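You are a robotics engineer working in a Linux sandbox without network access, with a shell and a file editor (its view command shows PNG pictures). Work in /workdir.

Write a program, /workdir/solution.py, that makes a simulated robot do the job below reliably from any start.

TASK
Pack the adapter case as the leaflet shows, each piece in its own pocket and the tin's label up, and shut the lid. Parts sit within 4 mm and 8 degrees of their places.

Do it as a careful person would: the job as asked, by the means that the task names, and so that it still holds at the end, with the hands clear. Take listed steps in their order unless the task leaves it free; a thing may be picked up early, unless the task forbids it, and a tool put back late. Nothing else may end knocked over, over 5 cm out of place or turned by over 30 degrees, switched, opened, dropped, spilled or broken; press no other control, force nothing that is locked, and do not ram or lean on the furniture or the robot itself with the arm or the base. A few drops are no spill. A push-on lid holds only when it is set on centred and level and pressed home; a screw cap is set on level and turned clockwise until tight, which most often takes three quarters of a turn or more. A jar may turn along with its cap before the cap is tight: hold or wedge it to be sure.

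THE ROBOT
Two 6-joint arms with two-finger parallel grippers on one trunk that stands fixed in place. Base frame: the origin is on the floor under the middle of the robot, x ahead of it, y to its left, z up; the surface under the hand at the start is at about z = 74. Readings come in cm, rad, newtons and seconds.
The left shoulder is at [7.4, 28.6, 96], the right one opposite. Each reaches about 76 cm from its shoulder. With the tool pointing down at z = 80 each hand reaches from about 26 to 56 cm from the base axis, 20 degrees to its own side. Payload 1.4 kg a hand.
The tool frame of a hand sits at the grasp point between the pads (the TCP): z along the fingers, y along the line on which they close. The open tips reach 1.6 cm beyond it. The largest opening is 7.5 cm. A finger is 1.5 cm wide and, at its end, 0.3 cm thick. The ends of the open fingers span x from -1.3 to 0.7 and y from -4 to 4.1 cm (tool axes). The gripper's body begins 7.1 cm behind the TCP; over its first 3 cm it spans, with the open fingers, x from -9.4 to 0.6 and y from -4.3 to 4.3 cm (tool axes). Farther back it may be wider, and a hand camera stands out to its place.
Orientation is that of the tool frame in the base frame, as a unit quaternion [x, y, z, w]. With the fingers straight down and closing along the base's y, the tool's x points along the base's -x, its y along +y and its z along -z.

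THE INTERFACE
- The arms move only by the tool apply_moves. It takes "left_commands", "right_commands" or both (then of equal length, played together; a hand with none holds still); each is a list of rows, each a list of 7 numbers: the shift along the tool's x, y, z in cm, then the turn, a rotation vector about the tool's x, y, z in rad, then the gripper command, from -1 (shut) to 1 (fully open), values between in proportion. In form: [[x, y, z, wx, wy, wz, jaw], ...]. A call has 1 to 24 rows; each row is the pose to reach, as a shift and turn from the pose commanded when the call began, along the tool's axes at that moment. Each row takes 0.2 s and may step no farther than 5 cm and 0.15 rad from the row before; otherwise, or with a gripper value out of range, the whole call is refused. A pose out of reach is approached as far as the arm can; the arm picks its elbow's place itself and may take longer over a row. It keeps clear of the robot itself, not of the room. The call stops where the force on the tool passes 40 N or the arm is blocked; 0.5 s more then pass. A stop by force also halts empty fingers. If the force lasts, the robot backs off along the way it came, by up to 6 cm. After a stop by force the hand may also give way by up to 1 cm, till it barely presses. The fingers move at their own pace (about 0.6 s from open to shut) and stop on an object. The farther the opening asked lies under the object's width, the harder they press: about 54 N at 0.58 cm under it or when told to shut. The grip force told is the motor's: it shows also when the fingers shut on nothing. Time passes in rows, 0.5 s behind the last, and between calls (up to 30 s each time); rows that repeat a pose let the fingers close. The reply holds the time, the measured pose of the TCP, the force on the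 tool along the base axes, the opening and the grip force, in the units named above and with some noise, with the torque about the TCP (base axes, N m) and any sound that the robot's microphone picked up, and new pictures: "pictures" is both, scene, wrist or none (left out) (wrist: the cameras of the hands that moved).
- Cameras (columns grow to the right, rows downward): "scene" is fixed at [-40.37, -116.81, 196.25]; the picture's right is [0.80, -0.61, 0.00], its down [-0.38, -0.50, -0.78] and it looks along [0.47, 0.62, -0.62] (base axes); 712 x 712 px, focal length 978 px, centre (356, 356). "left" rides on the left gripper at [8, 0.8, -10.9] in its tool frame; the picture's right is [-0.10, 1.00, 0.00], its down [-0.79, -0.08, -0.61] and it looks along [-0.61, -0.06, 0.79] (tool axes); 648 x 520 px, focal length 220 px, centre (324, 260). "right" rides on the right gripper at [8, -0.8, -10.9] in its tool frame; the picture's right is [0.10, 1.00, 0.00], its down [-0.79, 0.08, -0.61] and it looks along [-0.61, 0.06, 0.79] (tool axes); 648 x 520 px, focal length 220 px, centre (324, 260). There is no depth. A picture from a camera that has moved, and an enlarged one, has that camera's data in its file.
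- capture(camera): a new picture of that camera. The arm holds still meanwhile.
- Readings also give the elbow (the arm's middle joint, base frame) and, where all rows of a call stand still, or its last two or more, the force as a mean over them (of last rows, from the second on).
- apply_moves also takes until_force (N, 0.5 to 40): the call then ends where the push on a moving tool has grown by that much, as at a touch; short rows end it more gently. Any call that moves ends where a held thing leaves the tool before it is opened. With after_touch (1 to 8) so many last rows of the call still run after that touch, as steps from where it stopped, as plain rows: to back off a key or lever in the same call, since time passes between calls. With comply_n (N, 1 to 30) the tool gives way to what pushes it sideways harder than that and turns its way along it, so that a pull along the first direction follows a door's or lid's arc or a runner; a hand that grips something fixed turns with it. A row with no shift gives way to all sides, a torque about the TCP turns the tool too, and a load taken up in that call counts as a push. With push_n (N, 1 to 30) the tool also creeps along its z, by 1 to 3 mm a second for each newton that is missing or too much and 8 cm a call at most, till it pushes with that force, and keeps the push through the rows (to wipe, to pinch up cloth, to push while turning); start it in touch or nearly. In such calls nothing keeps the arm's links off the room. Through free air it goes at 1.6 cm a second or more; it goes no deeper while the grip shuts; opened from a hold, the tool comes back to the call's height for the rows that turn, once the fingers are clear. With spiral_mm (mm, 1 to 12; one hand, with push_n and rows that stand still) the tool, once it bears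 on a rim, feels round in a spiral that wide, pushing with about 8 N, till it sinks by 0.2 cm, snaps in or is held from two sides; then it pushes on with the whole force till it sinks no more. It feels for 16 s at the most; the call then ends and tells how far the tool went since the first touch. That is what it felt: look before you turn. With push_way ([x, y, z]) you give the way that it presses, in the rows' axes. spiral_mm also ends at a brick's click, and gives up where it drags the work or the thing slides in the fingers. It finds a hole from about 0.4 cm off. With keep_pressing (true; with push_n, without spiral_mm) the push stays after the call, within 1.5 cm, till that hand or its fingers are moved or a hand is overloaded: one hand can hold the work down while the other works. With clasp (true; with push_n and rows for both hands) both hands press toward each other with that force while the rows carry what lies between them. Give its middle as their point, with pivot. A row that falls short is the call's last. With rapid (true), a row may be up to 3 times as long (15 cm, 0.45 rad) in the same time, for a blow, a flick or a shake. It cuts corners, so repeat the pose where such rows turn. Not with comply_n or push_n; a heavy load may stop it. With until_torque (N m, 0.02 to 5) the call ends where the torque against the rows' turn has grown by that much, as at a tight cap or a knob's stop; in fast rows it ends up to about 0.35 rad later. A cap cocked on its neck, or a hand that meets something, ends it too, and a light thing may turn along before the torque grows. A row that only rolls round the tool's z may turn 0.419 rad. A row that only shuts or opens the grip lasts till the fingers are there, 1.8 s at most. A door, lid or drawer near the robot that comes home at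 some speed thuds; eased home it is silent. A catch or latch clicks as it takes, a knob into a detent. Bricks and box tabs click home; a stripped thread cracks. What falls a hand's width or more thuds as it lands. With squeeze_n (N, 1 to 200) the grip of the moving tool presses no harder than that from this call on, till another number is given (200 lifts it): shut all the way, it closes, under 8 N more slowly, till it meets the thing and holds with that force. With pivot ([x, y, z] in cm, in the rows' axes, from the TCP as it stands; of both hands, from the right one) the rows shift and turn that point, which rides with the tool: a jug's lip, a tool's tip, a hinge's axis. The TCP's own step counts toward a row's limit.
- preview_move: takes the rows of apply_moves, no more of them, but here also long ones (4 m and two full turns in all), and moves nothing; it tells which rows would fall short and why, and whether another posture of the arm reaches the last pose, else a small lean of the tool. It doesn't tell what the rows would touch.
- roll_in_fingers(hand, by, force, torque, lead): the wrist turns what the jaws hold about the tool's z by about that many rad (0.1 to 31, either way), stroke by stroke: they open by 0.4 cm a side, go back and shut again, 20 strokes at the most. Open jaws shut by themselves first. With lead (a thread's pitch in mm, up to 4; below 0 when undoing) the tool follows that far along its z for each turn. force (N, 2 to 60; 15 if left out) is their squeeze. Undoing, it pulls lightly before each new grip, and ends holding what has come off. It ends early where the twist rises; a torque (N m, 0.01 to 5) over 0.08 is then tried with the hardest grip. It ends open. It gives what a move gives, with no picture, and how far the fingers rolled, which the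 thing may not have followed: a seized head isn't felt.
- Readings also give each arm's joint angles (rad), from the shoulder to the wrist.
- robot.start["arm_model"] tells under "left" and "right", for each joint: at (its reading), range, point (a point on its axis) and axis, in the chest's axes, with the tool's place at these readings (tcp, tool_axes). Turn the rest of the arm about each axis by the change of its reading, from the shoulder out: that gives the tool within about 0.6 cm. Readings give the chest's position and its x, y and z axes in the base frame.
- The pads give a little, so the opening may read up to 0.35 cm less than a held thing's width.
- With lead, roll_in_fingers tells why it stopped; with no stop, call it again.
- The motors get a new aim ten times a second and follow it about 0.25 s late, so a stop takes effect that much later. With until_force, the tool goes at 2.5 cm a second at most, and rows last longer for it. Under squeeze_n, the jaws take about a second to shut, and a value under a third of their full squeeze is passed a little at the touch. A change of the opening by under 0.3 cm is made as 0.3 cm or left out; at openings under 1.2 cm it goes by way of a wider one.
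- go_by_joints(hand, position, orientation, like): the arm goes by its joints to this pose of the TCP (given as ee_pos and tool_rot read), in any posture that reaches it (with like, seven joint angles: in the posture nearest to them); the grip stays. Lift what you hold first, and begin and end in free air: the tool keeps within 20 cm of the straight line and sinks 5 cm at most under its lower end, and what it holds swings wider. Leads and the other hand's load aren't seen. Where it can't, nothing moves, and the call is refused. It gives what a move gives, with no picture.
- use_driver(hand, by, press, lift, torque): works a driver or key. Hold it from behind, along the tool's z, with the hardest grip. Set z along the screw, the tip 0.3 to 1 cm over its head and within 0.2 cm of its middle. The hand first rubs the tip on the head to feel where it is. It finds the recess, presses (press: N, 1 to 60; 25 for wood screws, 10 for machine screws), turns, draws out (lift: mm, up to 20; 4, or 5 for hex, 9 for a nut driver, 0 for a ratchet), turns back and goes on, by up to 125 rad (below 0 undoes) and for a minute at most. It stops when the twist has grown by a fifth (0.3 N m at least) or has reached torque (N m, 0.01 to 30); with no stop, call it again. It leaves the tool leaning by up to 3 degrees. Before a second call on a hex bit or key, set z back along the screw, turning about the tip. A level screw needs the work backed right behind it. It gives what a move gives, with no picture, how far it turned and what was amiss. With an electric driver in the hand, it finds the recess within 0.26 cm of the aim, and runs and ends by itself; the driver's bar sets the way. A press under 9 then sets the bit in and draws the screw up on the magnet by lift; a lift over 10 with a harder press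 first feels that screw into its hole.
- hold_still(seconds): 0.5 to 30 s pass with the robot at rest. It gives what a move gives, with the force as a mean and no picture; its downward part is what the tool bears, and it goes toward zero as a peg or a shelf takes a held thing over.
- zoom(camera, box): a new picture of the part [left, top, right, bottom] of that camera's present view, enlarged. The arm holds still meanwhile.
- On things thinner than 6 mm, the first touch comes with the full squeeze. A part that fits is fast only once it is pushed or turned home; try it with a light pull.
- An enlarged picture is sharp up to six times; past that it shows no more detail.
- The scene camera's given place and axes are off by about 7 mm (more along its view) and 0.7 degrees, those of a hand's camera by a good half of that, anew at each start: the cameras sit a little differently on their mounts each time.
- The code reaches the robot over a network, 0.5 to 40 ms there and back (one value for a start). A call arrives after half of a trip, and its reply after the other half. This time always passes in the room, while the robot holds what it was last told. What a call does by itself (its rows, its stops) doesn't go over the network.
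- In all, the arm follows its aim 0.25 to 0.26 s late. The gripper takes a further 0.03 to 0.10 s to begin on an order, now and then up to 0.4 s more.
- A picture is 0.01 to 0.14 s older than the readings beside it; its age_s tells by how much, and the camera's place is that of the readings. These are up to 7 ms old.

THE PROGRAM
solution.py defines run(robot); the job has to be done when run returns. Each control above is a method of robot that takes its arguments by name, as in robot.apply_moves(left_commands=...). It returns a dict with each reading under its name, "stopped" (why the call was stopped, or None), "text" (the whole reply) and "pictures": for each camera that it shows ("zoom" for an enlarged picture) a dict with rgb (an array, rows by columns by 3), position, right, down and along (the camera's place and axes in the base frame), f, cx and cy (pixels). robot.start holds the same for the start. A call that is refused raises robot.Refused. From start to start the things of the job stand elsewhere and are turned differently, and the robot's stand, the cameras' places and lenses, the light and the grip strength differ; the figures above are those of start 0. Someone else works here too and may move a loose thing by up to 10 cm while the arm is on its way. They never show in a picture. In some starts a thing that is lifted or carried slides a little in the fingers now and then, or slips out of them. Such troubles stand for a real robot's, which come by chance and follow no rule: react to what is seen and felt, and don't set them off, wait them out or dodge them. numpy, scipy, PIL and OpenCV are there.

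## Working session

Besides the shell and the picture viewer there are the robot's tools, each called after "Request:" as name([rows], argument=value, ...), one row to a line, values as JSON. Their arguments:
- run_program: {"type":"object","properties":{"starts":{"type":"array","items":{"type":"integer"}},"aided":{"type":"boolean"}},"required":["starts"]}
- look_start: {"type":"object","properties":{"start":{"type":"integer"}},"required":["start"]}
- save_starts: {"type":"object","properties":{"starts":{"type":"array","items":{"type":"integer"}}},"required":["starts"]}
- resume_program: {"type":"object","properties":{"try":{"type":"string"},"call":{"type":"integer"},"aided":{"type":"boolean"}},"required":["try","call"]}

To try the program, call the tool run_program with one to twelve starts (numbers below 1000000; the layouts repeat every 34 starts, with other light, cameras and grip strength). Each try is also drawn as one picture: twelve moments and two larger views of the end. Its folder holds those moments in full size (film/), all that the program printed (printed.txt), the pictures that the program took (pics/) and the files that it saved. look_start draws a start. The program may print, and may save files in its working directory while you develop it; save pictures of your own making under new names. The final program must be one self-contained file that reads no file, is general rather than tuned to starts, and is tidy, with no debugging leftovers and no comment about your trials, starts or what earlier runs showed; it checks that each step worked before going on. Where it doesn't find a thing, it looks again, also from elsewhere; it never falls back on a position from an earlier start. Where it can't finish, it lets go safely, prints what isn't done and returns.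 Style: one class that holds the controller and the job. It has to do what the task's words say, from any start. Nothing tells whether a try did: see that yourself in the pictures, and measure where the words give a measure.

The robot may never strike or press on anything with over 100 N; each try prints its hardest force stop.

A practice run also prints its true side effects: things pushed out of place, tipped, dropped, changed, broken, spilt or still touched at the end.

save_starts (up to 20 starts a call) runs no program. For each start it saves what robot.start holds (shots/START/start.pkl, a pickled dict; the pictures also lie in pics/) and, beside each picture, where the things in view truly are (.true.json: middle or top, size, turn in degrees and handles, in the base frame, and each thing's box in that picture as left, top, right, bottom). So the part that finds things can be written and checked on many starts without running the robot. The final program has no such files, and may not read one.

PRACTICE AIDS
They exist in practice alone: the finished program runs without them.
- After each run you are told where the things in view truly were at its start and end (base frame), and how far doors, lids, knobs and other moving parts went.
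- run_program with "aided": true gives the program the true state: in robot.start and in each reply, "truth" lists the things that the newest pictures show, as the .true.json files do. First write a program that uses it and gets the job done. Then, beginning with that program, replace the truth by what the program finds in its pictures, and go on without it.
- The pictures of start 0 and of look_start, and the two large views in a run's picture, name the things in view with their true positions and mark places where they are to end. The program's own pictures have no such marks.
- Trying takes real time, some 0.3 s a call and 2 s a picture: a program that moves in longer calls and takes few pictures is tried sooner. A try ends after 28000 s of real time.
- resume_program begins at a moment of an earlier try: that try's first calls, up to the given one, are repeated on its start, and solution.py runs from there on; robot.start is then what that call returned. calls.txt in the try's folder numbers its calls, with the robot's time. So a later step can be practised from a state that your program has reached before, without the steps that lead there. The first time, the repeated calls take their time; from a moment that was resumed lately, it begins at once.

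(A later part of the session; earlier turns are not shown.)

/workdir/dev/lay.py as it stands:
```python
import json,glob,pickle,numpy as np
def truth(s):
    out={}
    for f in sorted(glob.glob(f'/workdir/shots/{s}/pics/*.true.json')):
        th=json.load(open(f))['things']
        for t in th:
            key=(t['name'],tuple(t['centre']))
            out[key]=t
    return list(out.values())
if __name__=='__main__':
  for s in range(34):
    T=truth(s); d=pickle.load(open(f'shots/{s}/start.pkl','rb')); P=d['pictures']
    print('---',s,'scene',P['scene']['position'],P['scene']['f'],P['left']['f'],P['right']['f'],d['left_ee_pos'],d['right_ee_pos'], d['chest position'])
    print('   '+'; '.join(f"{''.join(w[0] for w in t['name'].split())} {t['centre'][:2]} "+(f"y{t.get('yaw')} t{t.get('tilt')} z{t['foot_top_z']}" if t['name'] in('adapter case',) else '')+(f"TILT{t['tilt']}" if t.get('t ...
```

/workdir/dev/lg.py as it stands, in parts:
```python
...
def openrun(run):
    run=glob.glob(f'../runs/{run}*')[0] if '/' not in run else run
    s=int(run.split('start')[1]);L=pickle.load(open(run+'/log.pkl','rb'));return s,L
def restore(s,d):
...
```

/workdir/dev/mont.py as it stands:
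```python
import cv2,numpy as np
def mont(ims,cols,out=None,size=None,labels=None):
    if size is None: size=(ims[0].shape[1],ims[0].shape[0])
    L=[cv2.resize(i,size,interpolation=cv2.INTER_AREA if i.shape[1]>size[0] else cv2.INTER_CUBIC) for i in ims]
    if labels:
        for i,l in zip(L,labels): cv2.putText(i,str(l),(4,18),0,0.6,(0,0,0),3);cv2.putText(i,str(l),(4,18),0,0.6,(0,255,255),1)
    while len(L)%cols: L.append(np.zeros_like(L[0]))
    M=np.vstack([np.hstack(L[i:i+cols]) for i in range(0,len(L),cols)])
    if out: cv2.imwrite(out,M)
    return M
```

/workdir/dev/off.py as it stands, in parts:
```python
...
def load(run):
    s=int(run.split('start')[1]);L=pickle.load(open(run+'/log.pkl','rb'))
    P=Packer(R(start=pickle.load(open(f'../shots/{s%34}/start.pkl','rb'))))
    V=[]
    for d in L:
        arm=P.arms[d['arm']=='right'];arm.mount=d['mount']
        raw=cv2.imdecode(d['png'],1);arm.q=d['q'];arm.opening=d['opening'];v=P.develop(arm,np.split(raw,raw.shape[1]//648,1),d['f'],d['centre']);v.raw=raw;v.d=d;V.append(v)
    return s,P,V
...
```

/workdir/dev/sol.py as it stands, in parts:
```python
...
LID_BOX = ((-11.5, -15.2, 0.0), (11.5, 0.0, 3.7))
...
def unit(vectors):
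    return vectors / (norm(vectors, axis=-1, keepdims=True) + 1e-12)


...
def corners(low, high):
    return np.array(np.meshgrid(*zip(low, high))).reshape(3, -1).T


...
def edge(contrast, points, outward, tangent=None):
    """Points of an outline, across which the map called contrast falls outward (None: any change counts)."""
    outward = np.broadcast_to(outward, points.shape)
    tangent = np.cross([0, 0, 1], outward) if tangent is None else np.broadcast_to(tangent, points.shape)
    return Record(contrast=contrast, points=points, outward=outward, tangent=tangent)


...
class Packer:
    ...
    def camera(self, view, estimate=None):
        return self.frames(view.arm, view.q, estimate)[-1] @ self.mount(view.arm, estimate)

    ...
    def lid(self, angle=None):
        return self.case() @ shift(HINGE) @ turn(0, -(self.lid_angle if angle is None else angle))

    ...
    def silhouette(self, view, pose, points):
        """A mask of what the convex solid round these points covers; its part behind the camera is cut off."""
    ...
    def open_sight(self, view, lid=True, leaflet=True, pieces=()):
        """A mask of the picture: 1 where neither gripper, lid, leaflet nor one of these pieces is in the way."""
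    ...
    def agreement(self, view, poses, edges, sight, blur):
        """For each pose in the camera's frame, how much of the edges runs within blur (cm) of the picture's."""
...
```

```bash
cd /workdir/dev; grep -n "sight_lid" ../runs/028_start46/trace.txt | head -3; n=$(grep -n "sight_lid" ../runs/028_start46/trace.txt | head -1 | cut -d: -f1); sed -n "$((n-12)),$((n+45))p" ../runs/028_start46/trace.txt | cut -c1-330; python lg.py -n -w 028_start46 83
```

```text
330:   sight_lid [] (None, np.float64(65.0)) 0.1s
  view 81 release purple sleeve left 436.6
   fit_piece ['purple sleeve'] 0.71 0.3s
   fit_piece ['purple sleeve'] 0.71 0.2s
   fit_piece ['purple sleeve'] 0.71 0.2s
     seat purple sleeve [-0.01 -0.02 -0.01] case lean 0.4 sc 0.71
   release ['left'] True 4.8s
   place ['left'] True 47.9s
   plan_pick ['blue sleeve'] None 0.1s
   plan_lid [] ('left', 10, 10, np.float64(11.57)) 0.4s
  view 82 wide None left 444.1
   TRUTH moved adapter case lid [38.   3.9 83.3] [41.6  4.1 84.7] None
  view 83 wide None left 458.9
   sight_lid [] (None, np.float64(65.0)) 0.1s
   swing_lid [] True 30.0s
   plan_pick ['blue sleeve'] ('right', 'tilt 0', array([33.9,  2.1, 77. ])) 0.8s
   TRUTH moved adapter case [50.2  4.4 75.3] [52.9 10.5 75.9] 4
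   TRUTH moved large pilot ring [47.4 -2.6 76.1] [48.4  4.5 76.4] 4
   TRUTH moved large drive hub [47.5 -2.6 77.1] [48.4  4.4 77.4] 4
   TRUTH moved small pilot ring [54.  -2.3 76.1] [54.9  3.1 76.9] 4
   TRUTH moved small drive hub [54.  -2.2 76.9] [54.8  3.1 77.7] 4
   TRUTH moved red injector sleeve [46.6  3.1 76.4] [49.1 10.1 76.7] 4
   TRUTH moved yellow injector sleeve [46.5  6.1 76.4] [49.8 13.1 76.7] 4
   TRUTH moved purple injector sleeve [46.4  9.5 76.4] [50.5 16.4 76.7] 4
   TRUTH moved adapter case lid [41.7  4.1 84.7] [40.5 13.3 82.9] None
  view 84 pick blue sleeve right 472.0
   fit_piece ['blue sleeve'] 0.74 0.2s
   fit_piece ['blue sleeve'] 0.74 0.2s
   TRUTH moved adapter case [52.9 10.5 75.9] [55.8 11.6 75.3] 0
   TRUTH moved large pilot ring [48.4  4.5 76.4] [51.4  5.5 76.1] 0
   TRUTH moved large drive hub [48.4  4.4 77.4] [51.3  5.5 77.1] 0
   TRUTH moved small pilot ring [54.9  3.1 76.9] [58.1  4.2 76.1] 0
   TRUTH moved small drive hub [54.8  3.1 77.7] [58.   4.2 76.9] 0
   TRUTH moved red injector sleeve [49.1 10.1 76.7] [51.9 11.1 76.4] 0
   TRUTH moved yellow injector sleeve [49.8 13.1 76.7] [52.6 14.2 76.4] 0
   TRUTH moved purple injector sleeve [50.5 16.4 76.7] [53.2 17.5 76.4] 0
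   TRUTH moved adapter case lid [40.5 13.3 82.9] [46.9 13.4 84.6] None
   !! 473.9 apply_moves stopped in row 5 (right hand): the force on the tool passed its limit at 40 N (the readings are from after the stop); the commanded pose is now the measured one ['stops so far: 1, the hardest at 40 N', 'stopped in row 5 (right hand): the force on the tool passed its limit at 40 N (the readings are from af
   !! 475.9 apply_moves None ['right hand out of reach, approached as far as the arm can: row 7 (row 7: joint 4 at its end (1 is at the shoulder); short by 0.6 cm and 0.017 rad)', 'stops so far: 1, the hardest at 40 N']
   pick ['blue sleeve'] False 24.3s
   let_go [] None 0.0s
   plan_lid [] ('left', 13, 13, np.float64(14.57)) 0.4s
   !! 477.0 apply_moves None ['stops so far: 1, the hardest at 40 N']
   !! 478.1 apply_moves None ['right hand out of reach, approached as far as the arm can: row 3 (row 3: joint 4 at its end (1 is at the shoulder); short by 1.1 cm and 0.035 rad)', 'stops so far: 1, the hardest at 40 N']
   engage ['left'] False 1.1s
   swing_lid [] False 2.4s
   plan_lid [] ('left', 13, 13, np.float64(14.57)) 0.4s
   !! 479.2 apply_moves None ['stops so far: 1, the hardest at 40 N']
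   !! 480.4 apply_moves None ['right hand out of reach, approached as far as the arm can: row 3 (row 3: joint 4 at its end (1 is at the shoulder); short by 2.4 cm and 0.07 rad)', 'stops so far: 1, the hardest at 40 N']
   engage ['left'] False 1.1s
   swing_lid [] False 2.5s
   plan_lid [] ('left', 13, 13, np.float64(14.57)) 0.5s
   !! 481.6 apply_moves None ['stops so far: 1, the hardest at 40 N']
   !! 482.8 apply_moves None ['right hand out of reach, approached as far as the arm can: row 3 (row 3: joint 4 at its end (1 is at the shoulder); short by 1.1 cm and 0.035 rad)', 'stops so far: 1, the hardest at 40 N']
   engage ['left'] False 1.1s
   swing_lid [] False 2.5s
   fetch_from_behind_lid ['blue sleeve'] True 63.1s
   plan_pick ['blue sleeve'] ('left', 'tilt 1', array([34. ,  2.1, 76.6])) 1.0s
   !! 485.5 apply_moves None ['stops so far: 1, the hardest at 40 N']
```

View /workdir/dev/m0.png

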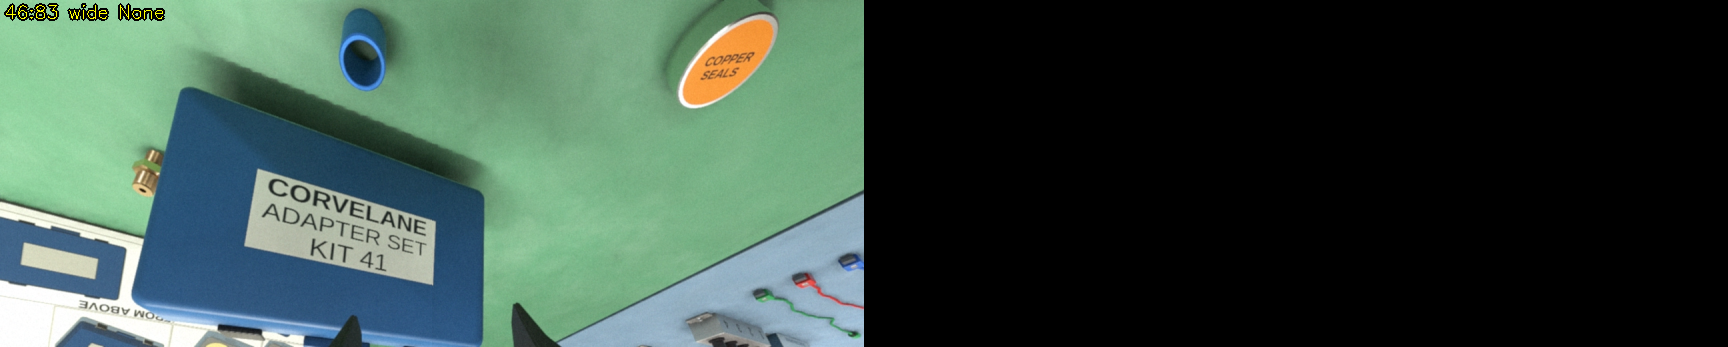

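```bash
cd /workdir/dev; cat off.py; cat > l1.py <<'E'
from lg import *
import re
out=[]
for run in sorted(glob.glob('../runs/0[12]*')):
    try: T=open(run+'/trace.txt').read().split('\n')
    except: continue
    ks=[]
    for i,l in enumerate(T):
        if 'sight_lid' in l:
            j=i
            while j>0 and not T[j].startswith('  view'): j-=1
            ks.append((int(T[j].split()[1]),l.strip()[:50]))
    if not ks: continue
    try: s,L=openrun(run)
    except Exception as e: print(run,e);continue
    for k,l in ks[:6]:
        d=L[k]
        if not d['truth']: continue
        t={x['name']:x for x in d['truth']}
        out.append((run,s,k,d))
        print(run,k,l,t.get('adapter case lid'))
pickle.dump(out,open('lids.pkl','wb'))
E
python l1.py | cut -c1-330
```

```text
import pickle,cv2,glob,numpy as np,importlib,time
from types import SimpleNamespace as R
from lay import truth
from mont import mont
np.set_printoptions(precision=2,suppress=True,linewidth=170)
import sol
from sol import *
RUNS=sorted(glob.glob('../runs/01[12]_start*'))
def load(run):
    s=int(run.split('start')[1]);L=pickle.load(open(run+'/log.pkl','rb'))
    P=Packer(R(start=pickle.load(open(f'../shots/{s%34}/start.pkl','rb'))))
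    V=[]
    for d in L:
        arm=P.arms[d['arm']=='right'];arm.mount=d['mount']
        raw=cv2.imdecode(d['png'],1);arm.q=d['q'];arm.opening=d['opening'];v=P.develop(arm,np.split(raw,raw.shape[1]//648,1),d['f'],d['centre']);v.raw=raw;v.d=d;V.append(v)
    return s,P,V
def tcase(s):
    c=[t for t in truth(s%34) if t['name']=='adapter case'][0];return shift(*c['centre'][:2],74)@turn(2,np.radians(c['yaw']))
def calib(P,V):
    for a in P.arms: P.sight_fingertips([v for v in V if v.arm is a and v.d['tag']=='survey'])
    sp=[P.spot_case(v).score for v in V]
    for k in np.argsort(sp)[::-1]: P.sight_case(V[k])
TN=['large pilot ring','small pilot ring','large drive hub','small drive hub','red injector sleeve','yellow injector sleeve','purple injector sleeve','blue injector sleeve','brass adapter','brass adapter','seal tin']
def tpos(s,i): return [np.array(t['centre'][:2]) for t in truth(s%34) if t['name']==TN[i]]
../runs/018_start13 48 sight_lid [] (None, np.float64(76.0)) 0.1s {'name': 'adapter case lid', 'centre': [42.9, -2.1, 84.7], 'handles': [[42.7, 2.0, 91.8]], 'moves': 'turns', 'axis': [1.0, 0.04, 0.0], 'pivot': [42.8, -1.4, 76.6], 'now': 75.8, 'shut_open': [0.0, 105.0]}
../runs/018_start13 49 sight_lid [] (None, np.float64(103.0)) 0.0s {'name': 'adapter case lid', 'centre': [43.0, -6.0, 83.3], 'handles': [[43.0, -5.9, 91.6]], 'moves': 'turns', 'axis': [1.0, 0.04, 0.0], 'pivot': [42.8, -1.4, 76.6], 'now': 105.0, 'shut_open': [0.0, 105.0]}
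../runs/018_start13 50 sight_lid [] (None, np.float64(76.0)) 0.0s {'name': 'adapter case lid', 'centre': [42.9, -2.2, 84.7], 'handles': [[42.7, 1.8, 91.9]], 'moves': 'turns', 'axis': [1.0, 0.04, 0.0], 'pivot': [42.8, -1.4, 76.6], 'now': 76.4, 'shut_open': [0.0, 105.0]}
../runs/018_start13 51 sight_lid [] (None, np.float64(103.0)) 0.0s {'name': 'adapter case lid', 'centre': [43.0, -6.0, 83.3], 'handles': [[43.0, -5.9, 91.6]], 'moves': 'turns', 'axis': [1.0, 0.04, 0.0], 'pivot': [42.8, -1.4, 76.6], 'now': 105.0, 'shut_open': [0.0, 105.0]}
../runs/018_start13 52 sight_lid [] (None, np.float64(76.0)) 0.1s {'name': 'adapter case lid', 'centre': [42.9, -2.1, 84.7], 'handles': [[42.7, 1.9, 91.8]], 'moves': 'turns', 'axis': [1.0, 0.04, 0.0], 'pivot': [42.8, -1.4, 76.6], 'now': 76.0, 'shut_open': [0.0, 105.0]}
../runs/018_start13 53 sight_lid [] (None, np.float64(102.0)) 0.1s {'name': 'adapter case lid', 'centre': [43.0, -6.0, 83.3], 'handles': [[43.0, -5.9, 91.6]], 'moves': 'turns', 'axis': [1.0, 0.04, 0.0], 'pivot': [42.8, -1.4, 76.6], 'now': 105.0, 'shut_open': [0.0, 105.0]}
../runs/020_start13 126 sight_lid [] (None, np.float64(0.0)) 0.0s {'name': 'adapter case lid', 'centre': [42.6, 6.3, 79.3], 'handles': [[42.3, 14.2, 77.0]], 'moves': 'turns', 'axis': [1.0, 0.04, 0.0], 'pivot': [42.8, -1.4, 76.6], 'now': -0.0, 'shut_open': [0.0, 105.0]}
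../runs/020_start19 105 sight_lid [] (None, np.float64(103.0)) 0.1s {'name': 'adapter case lid', 'centre': [23.4, 1.2, 83.3], 'handles': [[23.5, 1.2, 91.6]], 'moves': 'turns', 'axis': [-0.31, -0.95, 0.0], 'pivot': [27.7, -0.2, 76.6], 'now': 105.0, 'shut_open': [0.0, 105.0]}
../runs/020_start2 127 sight_lid [] (None, np.float64(105.0)) 0.1s {'name': 'adapter case lid', 'centre': [35.2, -8.6, 83.3], 'handles': [[35.2, -8.5, 91.6]], 'moves': 'turns', 'axis': [1.0, 0.09, 0.0], 'pivot': [34.7, -4.0, 76.6], 'now': 105.0, 'shut_open': [0.0, 105.0]}
../runs/021_start12 104 sight_lid [] (None, np.float64(67.0)) 0.0s {'name': 'adapter case lid', 'centre': [41.4, 4.1, 84.6], 'handles': [[45.2, 4.2, 92.0]], 'moves': 'turns', 'axis': [0.03, -1.0, 0.0], 'pivot': [42.6, 4.1, 76.6], 'now': 78.8, 'shut_open': [0.0, 105.0]}
../runs/021_start12 110 sight_lid [] (None, np.float64(103.0)) 0.1s {'name': 'adapter case lid', 'centre': [38.0, 3.9, 83.3], 'handles': [[38.1, 4.0, 91.6]], 'moves': 'turns', 'axis': [0.03, -1.0, 0.0], 'pivot': [42.6, 4.1, 76.6], 'now': 105.0, 'shut_open': [0.0, 105.0]}
../runs/021_start19 120 sight_lid [] (None, np.float64(0.0)) 0.0s {'name': 'adapter case lid', 'centre': [35.0, -2.6, 79.3], 'handles': [[42.6, -5.0, 77.0]], 'moves': 'turns', 'axis': [-0.31, -0.95, 0.0], 'pivot': [27.7, -0.2, 76.6], 'now': -0.0, 'shut_open': [0.0, 105.0]}
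../runs/021_start19 121 sight_lid [] (None, np.float64(0.0)) 0.1s {'name': 'adapter case lid', 'centre': [35.0, -2.6, 79.3], 'handles': [[42.6, -5.0, 77.0]], 'moves': 'turns', 'axis': [-0.31, -0.95, 0.0], 'pivot': [27.7, -0.2, 76.6], 'now': -0.0, 'shut_open': [0.0, 105.0]}
../runs/021_start2 146 sight_lid [] (None, np.float64(0.0)) 0.1s {'name': 'adapter case lid', 'centre': [34.0, 3.6, 79.3], 'handles': [[33.3, 11.5, 77.0]], 'moves': 'turns', 'axis': [1.0, 0.09, 0.0], 'pivot': [34.7, -4.0, 76.6], 'now': -0.0, 'shut_open': [0.0, 105.0]}
../runs/021_start2 147 sight_lid [] (None, np.float64(0.0)) 0.1s {'name': 'adapter case lid', 'centre': [34.0, 3.6, 79.3], 'handles': [[33.3, 11.5, 77.0]], 'moves': 'turns', 'axis': [1.0, 0.09, 0.0], 'pivot': [34.7, -4.0, 76.6], 'now': -0.0, 'shut_open': [0.0, 105.0]}
../runs/022_start35 13 sight_lid [] (None, np.float64(105.0)) 0.1s {'name': 'adapter case lid', 'centre': [60.5, 0.4, 83.3], 'handles': [[60.5, 0.4, 91.6]], 'moves': 'turns', 'axis': [0.14, 0.99, 0.0], 'pivot': [56.0, 1.0, 76.6], 'now': 105.0, 'shut_open': [0.0, 105.0]}
../runs/022_start35 15 sight_lid [] (None, np.float64(105.0)) 0.1s {'name': 'adapter case lid', 'centre': [60.5, 0.4, 83.3], 'handles': [[60.5, 0.4, 91.6]], 'moves': 'turns', 'axis': [0.14, 0.99, 0.0], 'pivot': [56.0, 1.0, 76.6], 'now': 105.0, 'shut_open': [0.0, 105.0]}
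../runs/022_start35 17 sight_lid [] (None, np.float64(104.0)) 0.1s {'name': 'adapter case lid', 'centre': [60.5, 0.4, 83.3], 'handles': [[60.5, 0.4, 91.6]], 'moves': 'turns', 'axis': [0.14, 0.99, 0.0], 'pivot': [56.0, 1.0, 76.6], 'now': 105.0, 'shut_open': [0.0, 105.0]}
../runs/022_start35 19 sight_lid [] (None, np.float64(105.0)) 0.1s {'name': 'adapter case lid', 'centre': [60.5, 0.4, 83.3], 'handles': [[60.5, 0.4, 91.6]], 'moves': 'turns', 'axis': [0.14, 0.99, 0.0], 'pivot': [56.0, 1.0, 76.6], 'now': 105.0, 'shut_open': [0.0, 105.0]}
../runs/022_start35 21 sight_lid [] (None, np.float64(105.0)) 0.1s {'name': 'adapter case lid', 'centre': [60.5, 0.4, 83.3], 'handles': [[60.5, 0.4, 91.6]], 'moves': 'turns', 'axis': [0.14, 0.99, 0.0], 'pivot': [56.0, 1.0, 76.6], 'now': 105.0, 'shut_open': [0.0, 105.0]}
../runs/022_start35 23 sight_lid [] (None, np.float64(105.0)) 0.1s {'name': 'adapter case lid', 'centre': [60.5, 0.4, 83.3], 'handles': [[60.5, 0.4, 91.6]], 'moves': 'turns', 'axis': [0.14, 0.99, 0.0], 'pivot': [56.0, 1.0, 76.6], 'now': 105.0, 'shut_open': [0.0, 105.0]}
../runs/022_start43 29 sight_lid [] (None, np.float64(77.0)) 0.0s {'name': 'adapter case lid', 'centre': [47.4, 13.6, 84.7], 'handles': [[47.5, 9.7, 91.9]], 'moves': 'turns', 'axis': [-1.0, -0.04, 0.0], 'pivot': [47.4, 12.6, 76.6], 'now': 77.3, 'shut_open': [0.0, 105.0]}
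../runs/022_start43 35 sight_lid [] (None, np.float64(102.0)) 0.1s {'name': 'adapter case lid', 'centre': [47.2, 17.2, 83.3], 'handles': [[47.2, 17.1, 91.6]], 'moves': 'turns', 'axis': [-1.0, -0.04, 0.0], 'pivot': [47.4, 12.6, 76.6], 'now': 105.0, 'shut_open': [0.0, 105.0]}
../runs/022_start43 177 sight_lid [] (None, np.float64(0.0)) 0.1s {'name': 'adapter case lid', 'centre': [47.8, 5.0, 79.3], 'handles': [[48.1, -2.9, 77.0]], 'moves': 'turns', 'axis': [-1.0, -0.04, 0.0], 'pivot': [47.5, 12.7, 76.6], 'now': -0.0, 'shut_open': [0.0, 105.0]}
../runs/022_start57 44 sight_lid [] (None, np.float64(73.0)) 0.1s {'name': 'adapter case lid', 'centre': [40.3, 13.1, 84.7], 'handles': [[39.5, 9.3, 92.0]], 'moves': 'turns', 'axis': [-0.98, 0.21, 0.0], 'pivot': [40.1, 12.1, 76.6], 'now': 78.0, 'shut_open': [0.0, 105.0]}
../runs/022_start57 50 sight_lid [] (None, np.float64(96.0)) 0.1s {'name': 'adapter case lid', 'centre': [41.0, 16.6, 83.3], 'handles': [[41.0, 16.5, 91.6]], 'moves': 'turns', 'axis': [-0.98, 0.21, 0.0], 'pivot': [40.1, 12.1, 76.6], 'now': 105.0, 'shut_open': [0.0, 105.0]}
../runs/022_start61 25 sight_lid [] (None, np.float64(105.0)) 0.1s {'name': 'adapter case lid', 'centre': [60.4, -2.3, 83.3], 'handles': [[60.3, -2.3, 91.6]], 'moves': 'turns', 'axis': [-0.14, 0.99, 0.0], 'pivot': [55.9, -2.9, 76.6], 'now': 105.0, 'shut_open': [0.0, 105.0]}
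../runs/022_start61 27 sight_lid [] (None, np.float64(105.0)) 0.1s {'name': 'adapter case lid', 'centre': [60.4, -2.3, 83.3], 'handles': [[60.3, -2.3, 91.6]], 'moves': 'turns', 'axis': [-0.14, 0.99, 0.0], 'pivot': [55.9, -2.9, 76.6], 'now': 105.0, 'shut_open': [0.0, 105.0]}
../runs/022_start61 29 sight_lid [] (None, np.float64(76.0)) 0.1s {'name': 'adapter case lid', 'centre': [56.5, -2.8, 84.7], 'handles': [[52.5, -3.4, 91.8]], 'moves': 'turns', 'axis': [-0.14, 0.99, 0.0], 'pivot': [55.9, -2.9, 76.6], 'now': 75.5, 'shut_open': [0.0, 105.0]}
../runs/022_start61 35 sight_lid [] (None, np.float64(104.0)) 0.1s {'name': 'adapter case lid', 'centre': [60.4, -2.3, 83.3], 'handles': [[60.3, -2.3, 91.6]], 'moves': 'turns', 'axis': [-0.14, 0.99, 0.0], 'pivot': [55.9, -2.9, 76.6], 'now': 105.0, 'shut_open': [0.0, 105.0]}
../runs/022_start61 131 sight_lid [] (None, np.float64(105.0)) 0.1s {'name': 'adapter case lid', 'centre': [60.4, -2.3, 83.3], 'handles': [[60.3, -2.3, 91.6]], 'moves': 'turns', 'axis': [-0.14, 0.99, 0.0], 'pivot': [55.9, -2.9, 76.6], 'now': 105.0, 'shut_open': [0.0, 105.0]}
../runs/022_start61 134 sight_lid [] (None, np.float64(0.0)) 0.1s {'name': 'adapter case lid', 'centre': [48.3, -4.0, 79.3], 'handles': [[40.4, -5.2, 77.0]], 'moves': 'turns', 'axis': [-0.14, 0.99, 0.0], 'pivot': [55.9, -2.9, 76.6], 'now': -0.0, 'shut_open': [0.0, 105.0]}
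../runs/022_start63 95 sight_lid [] (None, np.float64(78.0)) 0.1s {'name': 'adapter case lid', 'centre': [41.4, -1.5, 84.6], 'handles': [[45.1, -1.0, 92.0]], 'moves': 'turns', 'axis': [0.12, -0.99, 0.0], 'pivot': [42.5, -1.3, 76.6], 'now': 78.8, 'shut_open': [0.0, 105.0]}
../runs/022_start63 101 sight_lid [] (None, np.float64(105.0)) 0.1s {'name': 'adapter case lid', 'centre': [38.0, -1.9, 83.3], 'handles': [[38.0, -1.8, 91.6]], 'moves': 'turns', 'axis': [0.12, -0.99, 0.0], 'pivot': [42.5, -1.3, 76.6], 'now': 105.0, 'shut_open': [0.0, 105.0]}
../runs/022_start63 131 sight_lid [] (None, np.float64(0.0)) 0.0s {'name': 'adapter case lid', 'centre': [50.1, -0.4, 79.3], 'handles': [[58.0, 0.5, 77.0]], 'moves': 'turns', 'axis': [0.12, -0.99, 0.0], 'pivot': [42.5, -1.3, 76.6], 'now': -0.0, 'shut_open': [0.0, 105.0]}
../runs/022_start65 31 sight_lid [] (None, np.float64(77.0)) 0.1s {'name': 'adapter case lid', 'centre': [45.9, 3.3, 84.7], 'handles': [[41.8, 3.0, 91.8]], 'moves': 'turns', 'axis': [-0.09, 1.0, 0.0], 'pivot': [45.2, 3.3, 76.6], 'now': 75.9, 'shut_open': [0.0, 105.0]}
../runs/022_start65 37 sight_lid [] (None, np.float64(105.0)) 0.1s {'name': 'adapter case lid', 'centre': [49.8, 3.7, 83.3], 'handles': [[49.7, 3.7, 91.6]], 'moves': 'turns', 'axis': [-0.09, 1.0, 0.0], 'pivot': [45.2, 3.3, 76.6], 'now': 105.0, 'shut_open': [0.0, 105.0]}
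../runs/024_start50 129 sight_lid [] (None, np.float64(77.0)) 0.0s {'name': 'adapter case lid', 'centre': [50.9, -0.2, 84.7], 'handles': [[50.1, 3.6, 92.0]], 'moves': 'turns', 'axis': [0.98, 0.21, 0.0], 'pivot': [50.7, 0.9, 76.6], 'now': 78.2, 'shut_open': [0.0, 105.0]}
../runs/024_start50 136 sight_lid [] (None, np.float64(105.0)) 0.1s {'name': 'adapter case lid', 'centre': [51.6, -3.6, 83.3], 'handles': [[51.6, -3.5, 91.6]], 'moves': 'turns', 'axis': [0.98, 0.21, 0.0], 'pivot': [50.7, 0.9, 76.6], 'now': 105.0, 'shut_open': [0.0, 105.0]}
../runs/024_start50 385 sight_lid [] (None, np.float64(73.0)) 0.1s {'name': 'adapter case lid', 'centre': [41.4, -0.4, 84.7], 'handles': [[42.1, 3.4, 92.0]], 'moves': 'turns', 'axis': [0.99, -0.17, 0.0], 'pivot': [41.6, 0.6, 76.6], 'now': 78.1, 'shut_open': [0.0, 105.0]}
../runs/024_start50 392 sight_lid [] (None, np.float64(105.0)) 0.1s {'name': 'adapter case lid', 'centre': [40.9, -3.9, 83.3], 'handles': [[40.9, -3.8, 91.6]], 'moves': 'turns', 'axis': [0.99, -0.17, 0.0], 'pivot': [41.6, 0.6, 76.6], 'now': 105.0, 'shut_open': [0.0, 105.0]}
../runs/025_start41 171 sight_lid [] (None, np.float64(0.0)) 0.1s {'name': 'adapter case lid', 'centre': [52.5, -5.5, 79.3], 'handles': [[60.0, -7.9, 77.0]], 'moves': 'turns', 'axis': [-0.3, -0.95, 0.0], 'pivot': [45.1, -3.2, 76.6], 'now': -0.0, 'shut_open': [0.0, 105.0]}
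../runs/025_start48 168 sight_lid [] (None, np.float64(0.0)) 0.1s {'name': 'adapter case lid', 'centre': [49.4, -13.8, 79.3], 'handles': [[54.8, -19.7, 77.0]], 'moves': 'turns', 'axis': [-0.74, -0.68, 0.0], 'pivot': [44.2, -8.2, 76.6], 'now': -0.0, 'shut_open': [0.0, 105.0]}
../runs/025_start50 51 sight_lid [] (None, np.float64(77.0)) 0.1s {'name': 'adapter case lid', 'centre': [50.9, -0.2, 84.6], 'handles': [[50.2, 3.4, 92.0]], 'moves': 'turns', 'axis': [0.98, 0.21, 0.0], 'pivot': [50.7, 0.9, 76.6], 'now': 79.0, 'shut_open': [0.0, 105.0]}
../runs/025_start50 58 sight_lid [] (None, np.float64(105.0)) 0.1s {'name': 'adapter case lid', 'centre': [51.6, -3.6, 83.3], 'handles': [[51.6, -3.5, 91.6]], 'moves': 'turns', 'axis': [0.98, 0.21, 0.0], 'pivot': [50.7, 0.9, 76.6], 'now': 105.0, 'shut_open': [0.0, 105.0]}
../runs/025_start69 9 sight_lid [] (None, np.float64(80.0)) 0.1s {'name': 'adapter case lid', 'centre': [56.6, 0.9, 84.7], 'handles': [[52.5, 1.5, 91.8]], 'moves': 'turns', 'axis': [0.14, 0.99, 0.0], 'pivot': [56.0, 1.0, 76.6], 'now': 75.2, 'shut_open': [0.0, 105.0]}
../runs/025_start69 15 sight_lid [] (None, np.float64(105.0)) 0.1s {'name': 'adapter case lid', 'centre': [60.5, 0.4, 83.3], 'handles': [[60.5, 0.4, 91.6]], 'moves': 'turns', 'axis': [0.14, 0.99, 0.0], 'pivot': [56.0, 1.0, 76.6], 'now': 105.0, 'shut_open': [0.0, 105.0]}
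../runs/025_start69 135 sight_lid [] (None, np.float64(0.0)) 0.0s {'name': 'adapter case lid', 'centre': [48.4, 2.0, 79.3], 'handles': [[40.6, 3.1, 77.0]], 'moves': 'turns', 'axis': [0.14, 0.99, 0.0], 'pivot': [56.0, 1.0, 76.6], 'now': -0.0, 'shut_open': [0.0, 105.0]}
../runs/028_start46 83 sight_lid [] (None, np.float64(65.0)) 0.1s {'name': 'adapter case lid', 'centre': [41.7, 4.1, 84.7], 'handles': [[45.6, 4.2, 91.9]], 'moves': 'turns', 'axis': [0.03, -1.0, 0.0], 'pivot': [42.6, 4.1, 76.6], 'now': 77.0, 'shut_open': [0.0, 105.0]}
../runs/028_start58 122 sight_lid [] (None, np.float64(0.0)) 0.1s {'name': 'adapter case lid', 'centre': [61.4, 19.8, 79.3], 'handles': [[64.8, 27.0, 77.0]], 'moves': 'turns', 'axis': [0.91, -0.42, 0.0], 'pivot': [58.2, 12.8, 76.6], 'now': -0.0, 'shut_open': [0.0, 105.0]}
../runs/028_start62 98 sight_lid [] (None, np.float64(77.0)) 0.1s {'name': 'adapter case lid', 'centre': [47.7, -15.9, 84.7], 'handles': [[49.6, -12.6, 92.0]], 'moves': 'turns', 'axis': [0.87, -0.49, 0.0], 'pivot': [48.2, -15.0, 76.6], 'now': 78.1, 'shut_open': [0.0, 105.0]}
../runs/028_start62 105 sight_lid [] (None, np.float64(105.0)) 0.0s {'name': 'adapter case lid', 'centre': [46.0, -19.0, 83.3], 'handles': [[46.0, -18.9, 91.6]], 'moves': 'turns', 'axis': [0.87, -0.49, 0.0], 'pivot': [48.2, -15.0, 76.6], 'now': 105.0, 'shut_open': [0.0, 105.0]}
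../runs/028_start62 115 sight_lid [] (None, np.float64(77.0)) 0.1s {'name': 'adapter case lid', 'centre': [47.7, -15.9, 84.7], 'handles': [[49.6, -12.6, 92.0]], 'moves': 'turns', 'axis': [0.87, -0.49, 0.0], 'pivot': [48.2, -15.0, 76.6], 'now': 78.1, 'shut_open': [0.0, 105.0]}
../runs/028_start62 121 sight_lid [] (None, np.float64(105.0)) 0.1s {'name': 'adapter case lid', 'centre': [46.0, -19.0, 83.3], 'handles': [[46.0, -18.9, 91.6]], 'moves': 'turns', 'axis': [0.87, -0.49, 0.0], 'pivot': [48.2, -15.0, 76.6], 'now': 105.0, 'shut_open': [0.0, 105.0]}
../runs/028_start62 166 sight_lid [] (None, np.float64(0.0)) 0.1s {'name': 'adapter case lid', 'centre': [52.0, -8.3, 79.3], 'handles': [[55.8, -1.4, 77.0]], 'moves': 'turns', 'axis': [0.87, -0.49, 0.0], 'pivot': [48.2, -15.0, 76.6], 'now': -0.0, 'shut_open': [0.0, 105.0]}
../runs/028_start66 72 sight_lid [] (None, np.float64(78.0)) 0.1s {'name': 'adapter case lid', 'centre': [48.1, 0.8, 84.6], 'handles': [[48.1, 4.5, 92.0]], 'moves': 'turns', 'axis': [1.0, 0.02, 0.0], 'pivot': [48.1, 1.9, 76.6], 'now': 78.8, 'shut_open': [0.0, 105.0]}
../runs/028_start66 78 sight_lid [] (None, np.float64(105.0)) 0.1s {'name': 'adapter case lid', 'centre': [48.2, -2.6, 83.3], 'handles': [[48.2, -2.5, 91.6]], 'moves': 'turns', 'axis': [1.0, 0.02, 0.0], 'pivot': [48.1, 1.9, 76.6], 'now': 105.0, 'shut_open': [0.0, 105.0]}
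../runs/028_start66 293 sight_lid [] (None, np.float64(0.0)) 0.0s {'name': 'adapter case lid', 'centre': [48.0, 9.6, 79.3], 'handles': [[47.8, 17.5, 77.0]], 'moves': 'turns', 'axis': [1.0, 0.02, 0.0], 'pivot': [48.1, 1.9, 76.6], 'now': -0.0, 'shut_open': [0.0, 105.0]}
../runs/028_start84 49 sight_lid [] (None, np.float64(77.0)) 0.1s {'name': 'adapter case lid', 'centre': [50.9, -0.1, 84.7], 'handles': [[50.1, 3.6, 92.0]], 'moves': 'turns', 'axis': [0.98, 0.21, 0.0], 'pivot': [50.7, 0.9, 76.6], 'now': 78.0, 'shut_open': [0.0, 105.0]}
../runs/028_start84 56 sight_lid [] (None, np.float64(105.0)) 0.1s {'name': 'adapter case lid', 'centre': [51.6, -3.6, 83.3], 'handles': [[51.6, -3.5, 91.6]], 'moves': 'turns', 'axis': [0.98, 0.21, 0.0], 'pivot': [50.7, 0.9, 76.6], 'now': 105.0, 'shut_open': [0.0, 105.0]}
../runs/028_start84 58 sight_lid [] (None, np.float64(78.0)) 0.1s {'name': 'adapter case lid', 'centre': [50.9, -0.2, 84.7], 'handles': [[50.1, 3.5, 92.0]], 'moves': 'turns', 'axis': [0.98, 0.21, 0.0], 'pivot': [50.7, 0.9, 76.6], 'now': 78.4, 'shut_open': [0.0, 105.0]}
../runs/028_start84 66 sight_lid [] (None, np.float64(105.0)) 0.1s {'name': 'adapter case lid', 'centre': [51.6, -3.6, 83.3], 'handles': [[51.6, -3.5, 91.6]], 'moves': 'turns', 'axis': [0.98, 0.21, 0.0], 'pivot': [50.7, 0.9, 76.6], 'now': 105.0, 'shut_open': [0.0, 105.0]}
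../runs/028_start84 151 sight_lid [] (None, np.float64(0.0)) 0.0s {'name': 'adapter case lid', 'centre': [47.2, 9.2, 79.3], 'handles': [[45.8, 17.0, 77.0]], 'moves': 'turns', 'axis': [0.98, 0.18, 0.0], 'pivot': [48.6, 1.7, 76.6], 'now': -0.0, 'shut_open': [0.0, 105.0]}
```

```bash
cd /workdir/dev; ./build.sh hook_log.py; cat build.sh; cat > l2.py <<'E'
from lg import *
out=pickle.load(open('lids.pkl','rb'))
def lid_edges():
    low,high=np.array(LID_BOX);E=[]
    t=np.linspace(0.1,0.9,24)[:,None]
    for a in corners(low,high):
        for ax in (0,1):
            if a[ax]==low[ax]:
                b=a.copy();b[ax]=high[ax]
                E.append(edge(None,a+t*(b-a),[0,0,1],unit(b-a)))
    return E
for run,s,k,d in out:
    t={x['name']:x for x in d['truth']}
    if 'adapter case lid' not in t: continue
    try: P,v,p=restore(s,d)
    except Exception as e: continue
    sight=P.open_sight(v,lid=False)
    angles=np.radians(np.arange(106));lids=inv(P.camera(v))@P.lid(angles)
    w=(v.maps['blue']-v.maps['green']-0.5*v.maps['dark'])*sight
    sil=[P.silhouette(v,l,corners(*LID_BOX)) for l in lids]
    a=np.array([w[m].sum() for m in sil])
    w2=(v.maps['blue']-v.maps['green']-0.5*v.maps['dark']-0.15)*sight
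    a2=np.array([w2[m].sum() for m in sil])
    e=P.agreement(v,lids,lid_edges(),sight,0.25)
    near=abs(np.arange(106)-a.argmax())<16
    print(run[8:],k,t['adapter case lid']['now'],'area',a.argmax(),a2.argmax(),'edge',e.argmax(),np.where(near,e,-1).argmax(),'%.2f'%e.max(),'both',(a/a.max()+2*e).argmax())
E
python l2.py
```

```text
1727 ../solution.py
#!/bin/bash
# build.sh [hook ...]: with hooks the dev logger runs
cd /workdir/dev
if [ -n "$1" ]; then cat src/[a-y]_*.py "$@" src/z_tail.py | sed 's/Packer(robot).run()/Packer(robot).dev_run()/' > ../solution.py
else cat src/[a-y]_*.py src/z_tail.py > ../solution.py; fi
cp ../solution.py sol.py
python -c "import sol" && wc -l ../solution.py
018_start13 48 75.8 area 76 76 edge 76 76 0.24 both 76
018_start13 49 105.0 area 103 102 edge 0 99 0.34 both 103
018_start13 50 76.4 area 76 75 edge 76 76 0.22 both 76
018_start13 51 105.0 area 103 103 edge 0 103 0.34 both 103
018_start13 52 76.0 area 76 74 edge 75 75 0.24 both 75
018_start13 53 105.0 area 102 102 edge 0 99 0.34 both 103
020_start13 126 -0.0 area 0 0 edge 0 0 0.21 both 0
020_start19 105 105.0 area 103 102 edge 0 103 0.29 both 103
020_start2 127 105.0 area 105 105 edge 105 105 0.46 both 105
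021_start12 104 78.8 area 67 61 edge 83 82 0.17 both 67
021_start12 110 105.0 area 103 103 edge 104 104 0.36 both 104
021_start19 120 -0.0 area 0 0 edge 0 0 0.20 both 0
021_start19 121 -0.0 area 0 0 edge 0 0 0.21 both 0
021_start2 146 -0.0 area 0 0 edge 0 0 0.26 both 0
021_start2 147 -0.0 area 0 0 edge 11 11 0.23 both 0
022_start35 13 105.0 area 105 105 edge 101 101 0.49 both 101
022_start35 15 105.0 area 105 105 edge 105 105 0.40 both 105
022_start35 17 105.0 area 104 104 edge 99 99 0.50 both 100
022_start35 19 105.0 area 105 105 edge 105 105 0.41 both 105
022_start35 21 105.0 area 105 105 edge 101 101 0.49 both 102
022_start35 23 105.0 area 105 105 edge 105 105 0.43 both 105
022_start43 29 77.3 area 77 77 edge 0 77 0.25 both 77
022_start43 35 105.0 area 102 102 edge 103 103 0.46 both 103
022_start43 177 -0.0 area 0 0 edge 0 0 0.26 both 0
022_start57 44 78.0 area 73 73 edge 75 75 0.21 both 75
022_start57 50 105.0 area 96 95 edge 105 105 0.42 both 105
022_start61 25 105.0 area 105 105 edge 94 94 0.44 both 105
022_start61 27 105.0 area 105 105 edge 0 98 0.43 both 104
022_start61 29 75.5 area 76 76 edge 80 80 0.41 both 75
022_start61 35 105.0 area 104 105 edge 1 99 0.42 both 104
022_start61 131 105.0 area 105 105 edge 96 96 0.52 both 105
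022_start61 134 -0.0 area 0 0 edge 0 0 0.29 both 0
022_start63 95 78.8 area 78 78 edge 78 78 0.17 both 78
022_start63 101 105.0 area 105 105 edge 105 105 0.32 both 105
022_start63 131 -0.0 area 0 0 edge 0 0 0.23 both 0
022_start65 31 75.9 area 77 77 edge 77 77 0.25 both 77
022_start65 37 105.0 area 105 105 edge 15 105 0.36 both 105
024_start50 129 78.2 area 77 77 edge 0 77 0.26 both 77
024_start50 136 105.0 area 103 103 edge 104 104 0.39 both 104
024_start50 385 78.1 area 73 72 edge 80 80 0.19 both 73
024_start50 392 105.0 area 103 102 edge 104 104 0.41 both 103
025_start41 171 -0.0 area 0 0 edge 0 0 0.29 both 0
025_start48 168 -0.0 area 0 0 edge 0 0 0.34 both 0
025_start50 51 79.0 area 77 77 edge 1 77 0.26 both 77
025_start50 58 105.0 area 102 102 edge 104 104 0.39 both 104
025_start69 9 75.2 area 80 80 edge 74 74 0.38 both 80
025_start69 15 105.0 area 103 103 edge 104 104 0.37 both 104
025_start69 135 -0.0 area 0 0 edge 1 1 0.30 both 0
028_start46 83 77.0 area 71 65 edge 74 74 0.17 both 74
028_start58 122 -0.0 area 0 0 edge 0 0 0.27 both 0
028_start62 98 78.1 area 77 77 edge 0 77 0.29 both 77
028_start62 105 105.0 area 104 104 edge 0 104 0.27 both 104
028_start62 115 78.1 area 77 77 edge 0 77 0.27 both 77
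028_start62 121 105.0 area 104 104 edge 0 104 0.27 both 104
028_start62 166 -0.0 area 0 0 edge 3 3 0.26 both 2
028_start66 72 78.8 area 78 78 edge 2 78 0.24 both 78
028_start66 78 105.0 area 102 102 edge 103 103 0.32 both 103
028_start66 293 -0.0 area 0 0 edge 1 1 0.32 both 1
028_start84 49 78.0 area 77 77 edge 0 77 0.22 both 77
028_start84 56 105.0 area 103 103 edge 104 104 0.38 both 104
028_start84 58 78.4 area 78 78 edge 0 78 0.22 both 78
028_start84 66 105.0 area 104 104 edge 105 105 0.37 both 104
028_start84 151 -0.0 area 0 0 edge 0 0 0.26 both 0
```

```bash
cd /workdir/dev; grep -n "47[0-9]\.\|48[0-3]\." ../runs/028_start46/calls.txt | head -30 | cut -c1-260; python - <<'E'
from lg import *
s,L=openrun('028_start46')
for k in (84,85,86):
    print(k,L[k]['arm'],L[k]['q'],L[k]['time'])
st=pickle.load(open('../shots/12/start.pkl','rb'))
print([(j['at'],j['range']) for j in st['arm_model']['right']['joints']] if 'joints' in st['arm_model']['right'] else st['arm_model']['right'])
E
grep -c "out of reach" ../runs/02[4-8]*/trace.txt; grep -h "out of reach" ../runs/02[4-8]*/trace.txt | sed 's/.*row [0-9]*: //; s/short by.*//' | sort | uniq -c | sort -rn | head
```

```text
272:272 472.0 s apply_moves
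273:273 472.0 s zoom
274:274 473.9 s apply_moves
275:275 475.9 s apply_moves
276:276 477.0 s apply_moves
277:277 478.1 s apply_moves
278:278 479.2 s apply_moves
279:279 480.4 s apply_moves
280:280 481.6 s apply_moves
281:281 482.8 s apply_moves
1228:1228 1470.8 s apply_moves
1229:1229 1471.9 s apply_moves
1230:1230 1472.8 s apply_moves
1231:1231 1473.8 s apply_moves
1232:1232 1474.9 s apply_moves
1233:1233 1476.1 s apply_moves
1234:1234 1477.2 s apply_moves
1235:1235 1478.2 s apply_moves
1236:1236 1479.1 s apply_moves
1237:1237 1480.5 s apply_moves
1238:1238 1481.6 s apply_moves
1239:1239 1482.7 s apply_moves
1240:1240 1483.6 s apply_moves
2093:2093 2470.2 s apply_moves
2094:2094 2470.2 s zoom
2095:2095 2472.4 s apply_moves
2096:2096 2474.1 s apply_moves
2097:2097 2475.0 s apply_moves
2098:2098 2475.8 s apply_moves
2099:2099 2476.5 s apply_moves
84 right [ 0.91  0.82  1.07  1.41  1.61 -0.61] 472.0
85 right [ 0.93  0.71  1.39  1.24  1.54 -1.26] 491.1
86 right [ 0.92  0.74  1.38  1.15  1.55 -1.27] 498.2
{'at': [0.72658, 0.22096, 0.0, 1.44583, 1.47602, 1.57289, 0.72518], 'range': [[-2.58309, 3.01942], [-1.53589, 2.05949], [0.0, 0.0], [0.03491, 3.05433], [-1.53589, 1.53589], [0.03491, 3.10669], [-2.05949, 2.05949]], 'point': [[6.0, -30.0, -4.09], [7.49, -28.67, 0.0], [7.49, -28.67, 0.0], [11.82, -24.83, 25.76], [30.47, -8.24, 29.38], [33.42, -5.63, 21.98], [30.47, -8.26, 18.45]], 'axis': [[0.0, 0.0, 1.0], [-0.6644, 0.7474, 0.0], [0.0, 0.0, 0.0], [-0.6644, 0.7474, 0.0], [-0.6644, 0.7474, 0.0], [-0.7474, -0.6644, 0.0012], [0.0004, -0.0023, -1.0]], 'slides': [False, False, False, False, False, False, False], 'tcp': [26.07, -8.3, 5.35], 'tool_axes': [[-1.0, -0.0015, -0.0004], [-0.0015, 1.0, -0.0023], [0.0004, -0.0023, -1.0]]}
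../runs/024_start50/trace.txt:80
../runs/024_start69/trace.txt:0
../runs/025_start41/trace.txt:0
../runs/025_start48/trace.txt:0
../runs/025_start50/trace.txt:0
../runs/025_start69/trace.txt:0
../runs/026_start0/trace.txt:0
../runs/026_start22/trace.txt:0
../runs/027_start17/trace.txt:0
../runs/027_start3/trace.txt:0
../runs/028_start42/trace.txt:0
../runs/028_start46/trace.txt:159
../runs/028_start58/trace.txt:0
../runs/028_start62/trace.txt:0
../runs/028_start66/trace.txt:0
../runs/028_start84/trace.txt:0
    186 joint 4 at its end (1 is at the shoulder); 
     45 the arm would meet the robot's body; 
      4 the arm can't take that pose from this posture; 
      3 joint 6 at its end (1 is at the shoulder); 
      1 the arm would meet the other arm; 
```

```bash
cd /workdir/dev; grep -h "!! .*apply_moves [^N]" ../runs/0*/trace.txt | sed 's/.*apply_moves //; s/\[.*//; s/row [0-9]*/row N/; s/at [0-9]* N/at X N/' | sort | uniq -c | sort -rn | head; grep -n "stopped" -A3 src_v1/c_move.py src_v2/c_move.py src_v3/c_move.py | head -40; cat hook_w.py | head -30
```

```text
     11 stopped in row N (left hand): the held thing left the tool; the commanded pose is now the measured one 
     11 stopped in row N (left hand): the force on the tool passed its limit at X N (the readings are from after the stop); the commanded pose is now the measured one 
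      3 stopped in row N (right hand): the force on the tool passed its limit at X N (the readings are from after the stop); the commanded pose is now the measured one 
      1 stopped in row N (right hand): the held thing left the tool; the commanded pose is now the measured one 
src_v1/c_move.py:99:        """Command these poses as the rows of one call. False if the call was stopped."""
src_v1/c_move.py-100-        rows = [[*map(float, row), arm.jaw] for row in to_vector(inv(arm.aim) @ np.array(poses))]
src_v1/c_move.py-101-        reply = self.robot.apply_moves(**{arm.name + '_commands': rows}, **options)
src_v1/c_move.py-102-        arm.q = arm_angles(arm.side, self.read_tool(reply, arm.name))
--
src_v1/c_move.py:104:        if reply['stopped']:
src_v1/c_move.py-105-            arm.aim = arm_frames(arm.side, arm.q + arm.lag)[-1]
src_v1/c_move.py-106-        else:
src_v1/c_move.py-107-            arm.aim = poses[-1]
--
src_v1/c_move.py:109:        return not reply['stopped']
src_v1/c_move.py-110-
src_v1/c_move.py-111-    def follow(self, arm, path, step=4.0, **options):
src_v1/c_move.py-112-        """Pass through the joint angles of path, easing in and out, at most step cm a row."""
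--
src_v1/c_move.py:134:        """Take the tool to pose by a free path. False if there is none or the move was stopped."""
src_v1/c_move.py-135-        path = self.route(arm, self.solve(arm, pose))
src_v1/c_move.py-136-        return path is not None and self.follow(arm, path)
src_v1/c_move.py-137-
--
src_v2/c_move.py:93:        """Command these poses as the rows of one call. False if the call was stopped."""
src_v2/c_move.py-94-        rows = [[*map(float, row), arm.jaw] for row in to_vector(inv(arm.aim) @ np.array(poses))]
src_v2/c_move.py-95-        reply = self.robot.apply_moves(**{arm.name + '_commands': rows}, **options)
src_v2/c_move.py-96-        arm.q = arm_angles(arm.side, self.read_tool(reply, arm.name))
--
src_v2/c_move.py:100:            reply['stopped'] = 'the piece left the hand'
src_v2/c_move.py:101:        if reply['stopped']:
src_v2/c_move.py-102-            arm.aim = arm_frames(arm.side, arm.q + arm.lag)[-1]
src_v2/c_move.py-103-        else:
src_v2/c_move.py-104-            arm.aim = poses[-1]
--
src_v2/c_move.py:106:        return not reply['stopped']
src_v2/c_move.py-107-
src_v2/c_move.py-108-    def follow(self, arm, path, step=4.0, **options):
src_v2/c_move.py-109-        """Pass through the joint angles of path, easing in and out, at most step cm a row."""
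--
src_v2/c_move.py:143:        """Take the tool to pose by a free path. False if there is none or the move was stopped."""
src_v2/c_move.py-144-        path = self.route(arm, self.solve(arm, pose))
src_v2/c_move.py-145-        return path is not None and self.follow(arm, path)
src_v2/c_move.py-146-

    def dev_run(self):
        import pickle
        rng=np.random.default_rng(1);out=[]
        self.survey()
        def wig(arm,move,amp,n=24,per=7,t1=0.35,down=0):
            t=np.linspace(0,1,n+1)[1:,None]
            c=np.resize(circle(per),(n,3))*amp*np.minimum(t*8,(1-t)*8/7)
            self.send(arm,shift(ramp(t,0,t1)*move+c+ramp(t,t1,1)*[0,0,-down])@arm.aim)
        for arm,piece in ((self.arms[1],self.pieces[9]),(self.arms[0],self.pieces[5])):
            grips=self.grips(piece);m,tools=self.at_pocket(arm,piece,grips)
            ok=np.nonzero(np.isfinite(m))[0]
            if not len(ok): continue
            self.set_opening(arm,2)
            for k in range(12):
                T=shift(0,0,1.6)@tools[ok[0] if k%2 else ok[min(3,len(ok)-1)]]
                self.engage(arm,shift(*rng.normal(size=2)*2,6)@T);self.travel(arm,shift(0,0,2.3)@T)
                G=inv(self.case())@T
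                def err():
                    v=self.look_at(arm,T[:3,3]-[0,0,2],7.5);c=self.sight_case(v)
                    now=inv(self.mount(arm)@c);tb=self.tool(arm)@inv(now)
                    return (tb@G-self.tool(arm))[:3,3],tb@G
                var=k//2%3;e,g=err();log=[e]
                if var==0:
                    self.steer(arm,g,0.1);e,g=err();log.append(e)
                    wig(arm,e*[1,1,0],0.3,down=0.6);log.append(err()[0]-[0,0,0.6])
                else:
                    amp=(0,0.5,0.9)[var]
                    wig(arm,e,amp);e,g=err();log.append(e)
                    wig(arm,e,amp);e,g=err();log.append(e)
```

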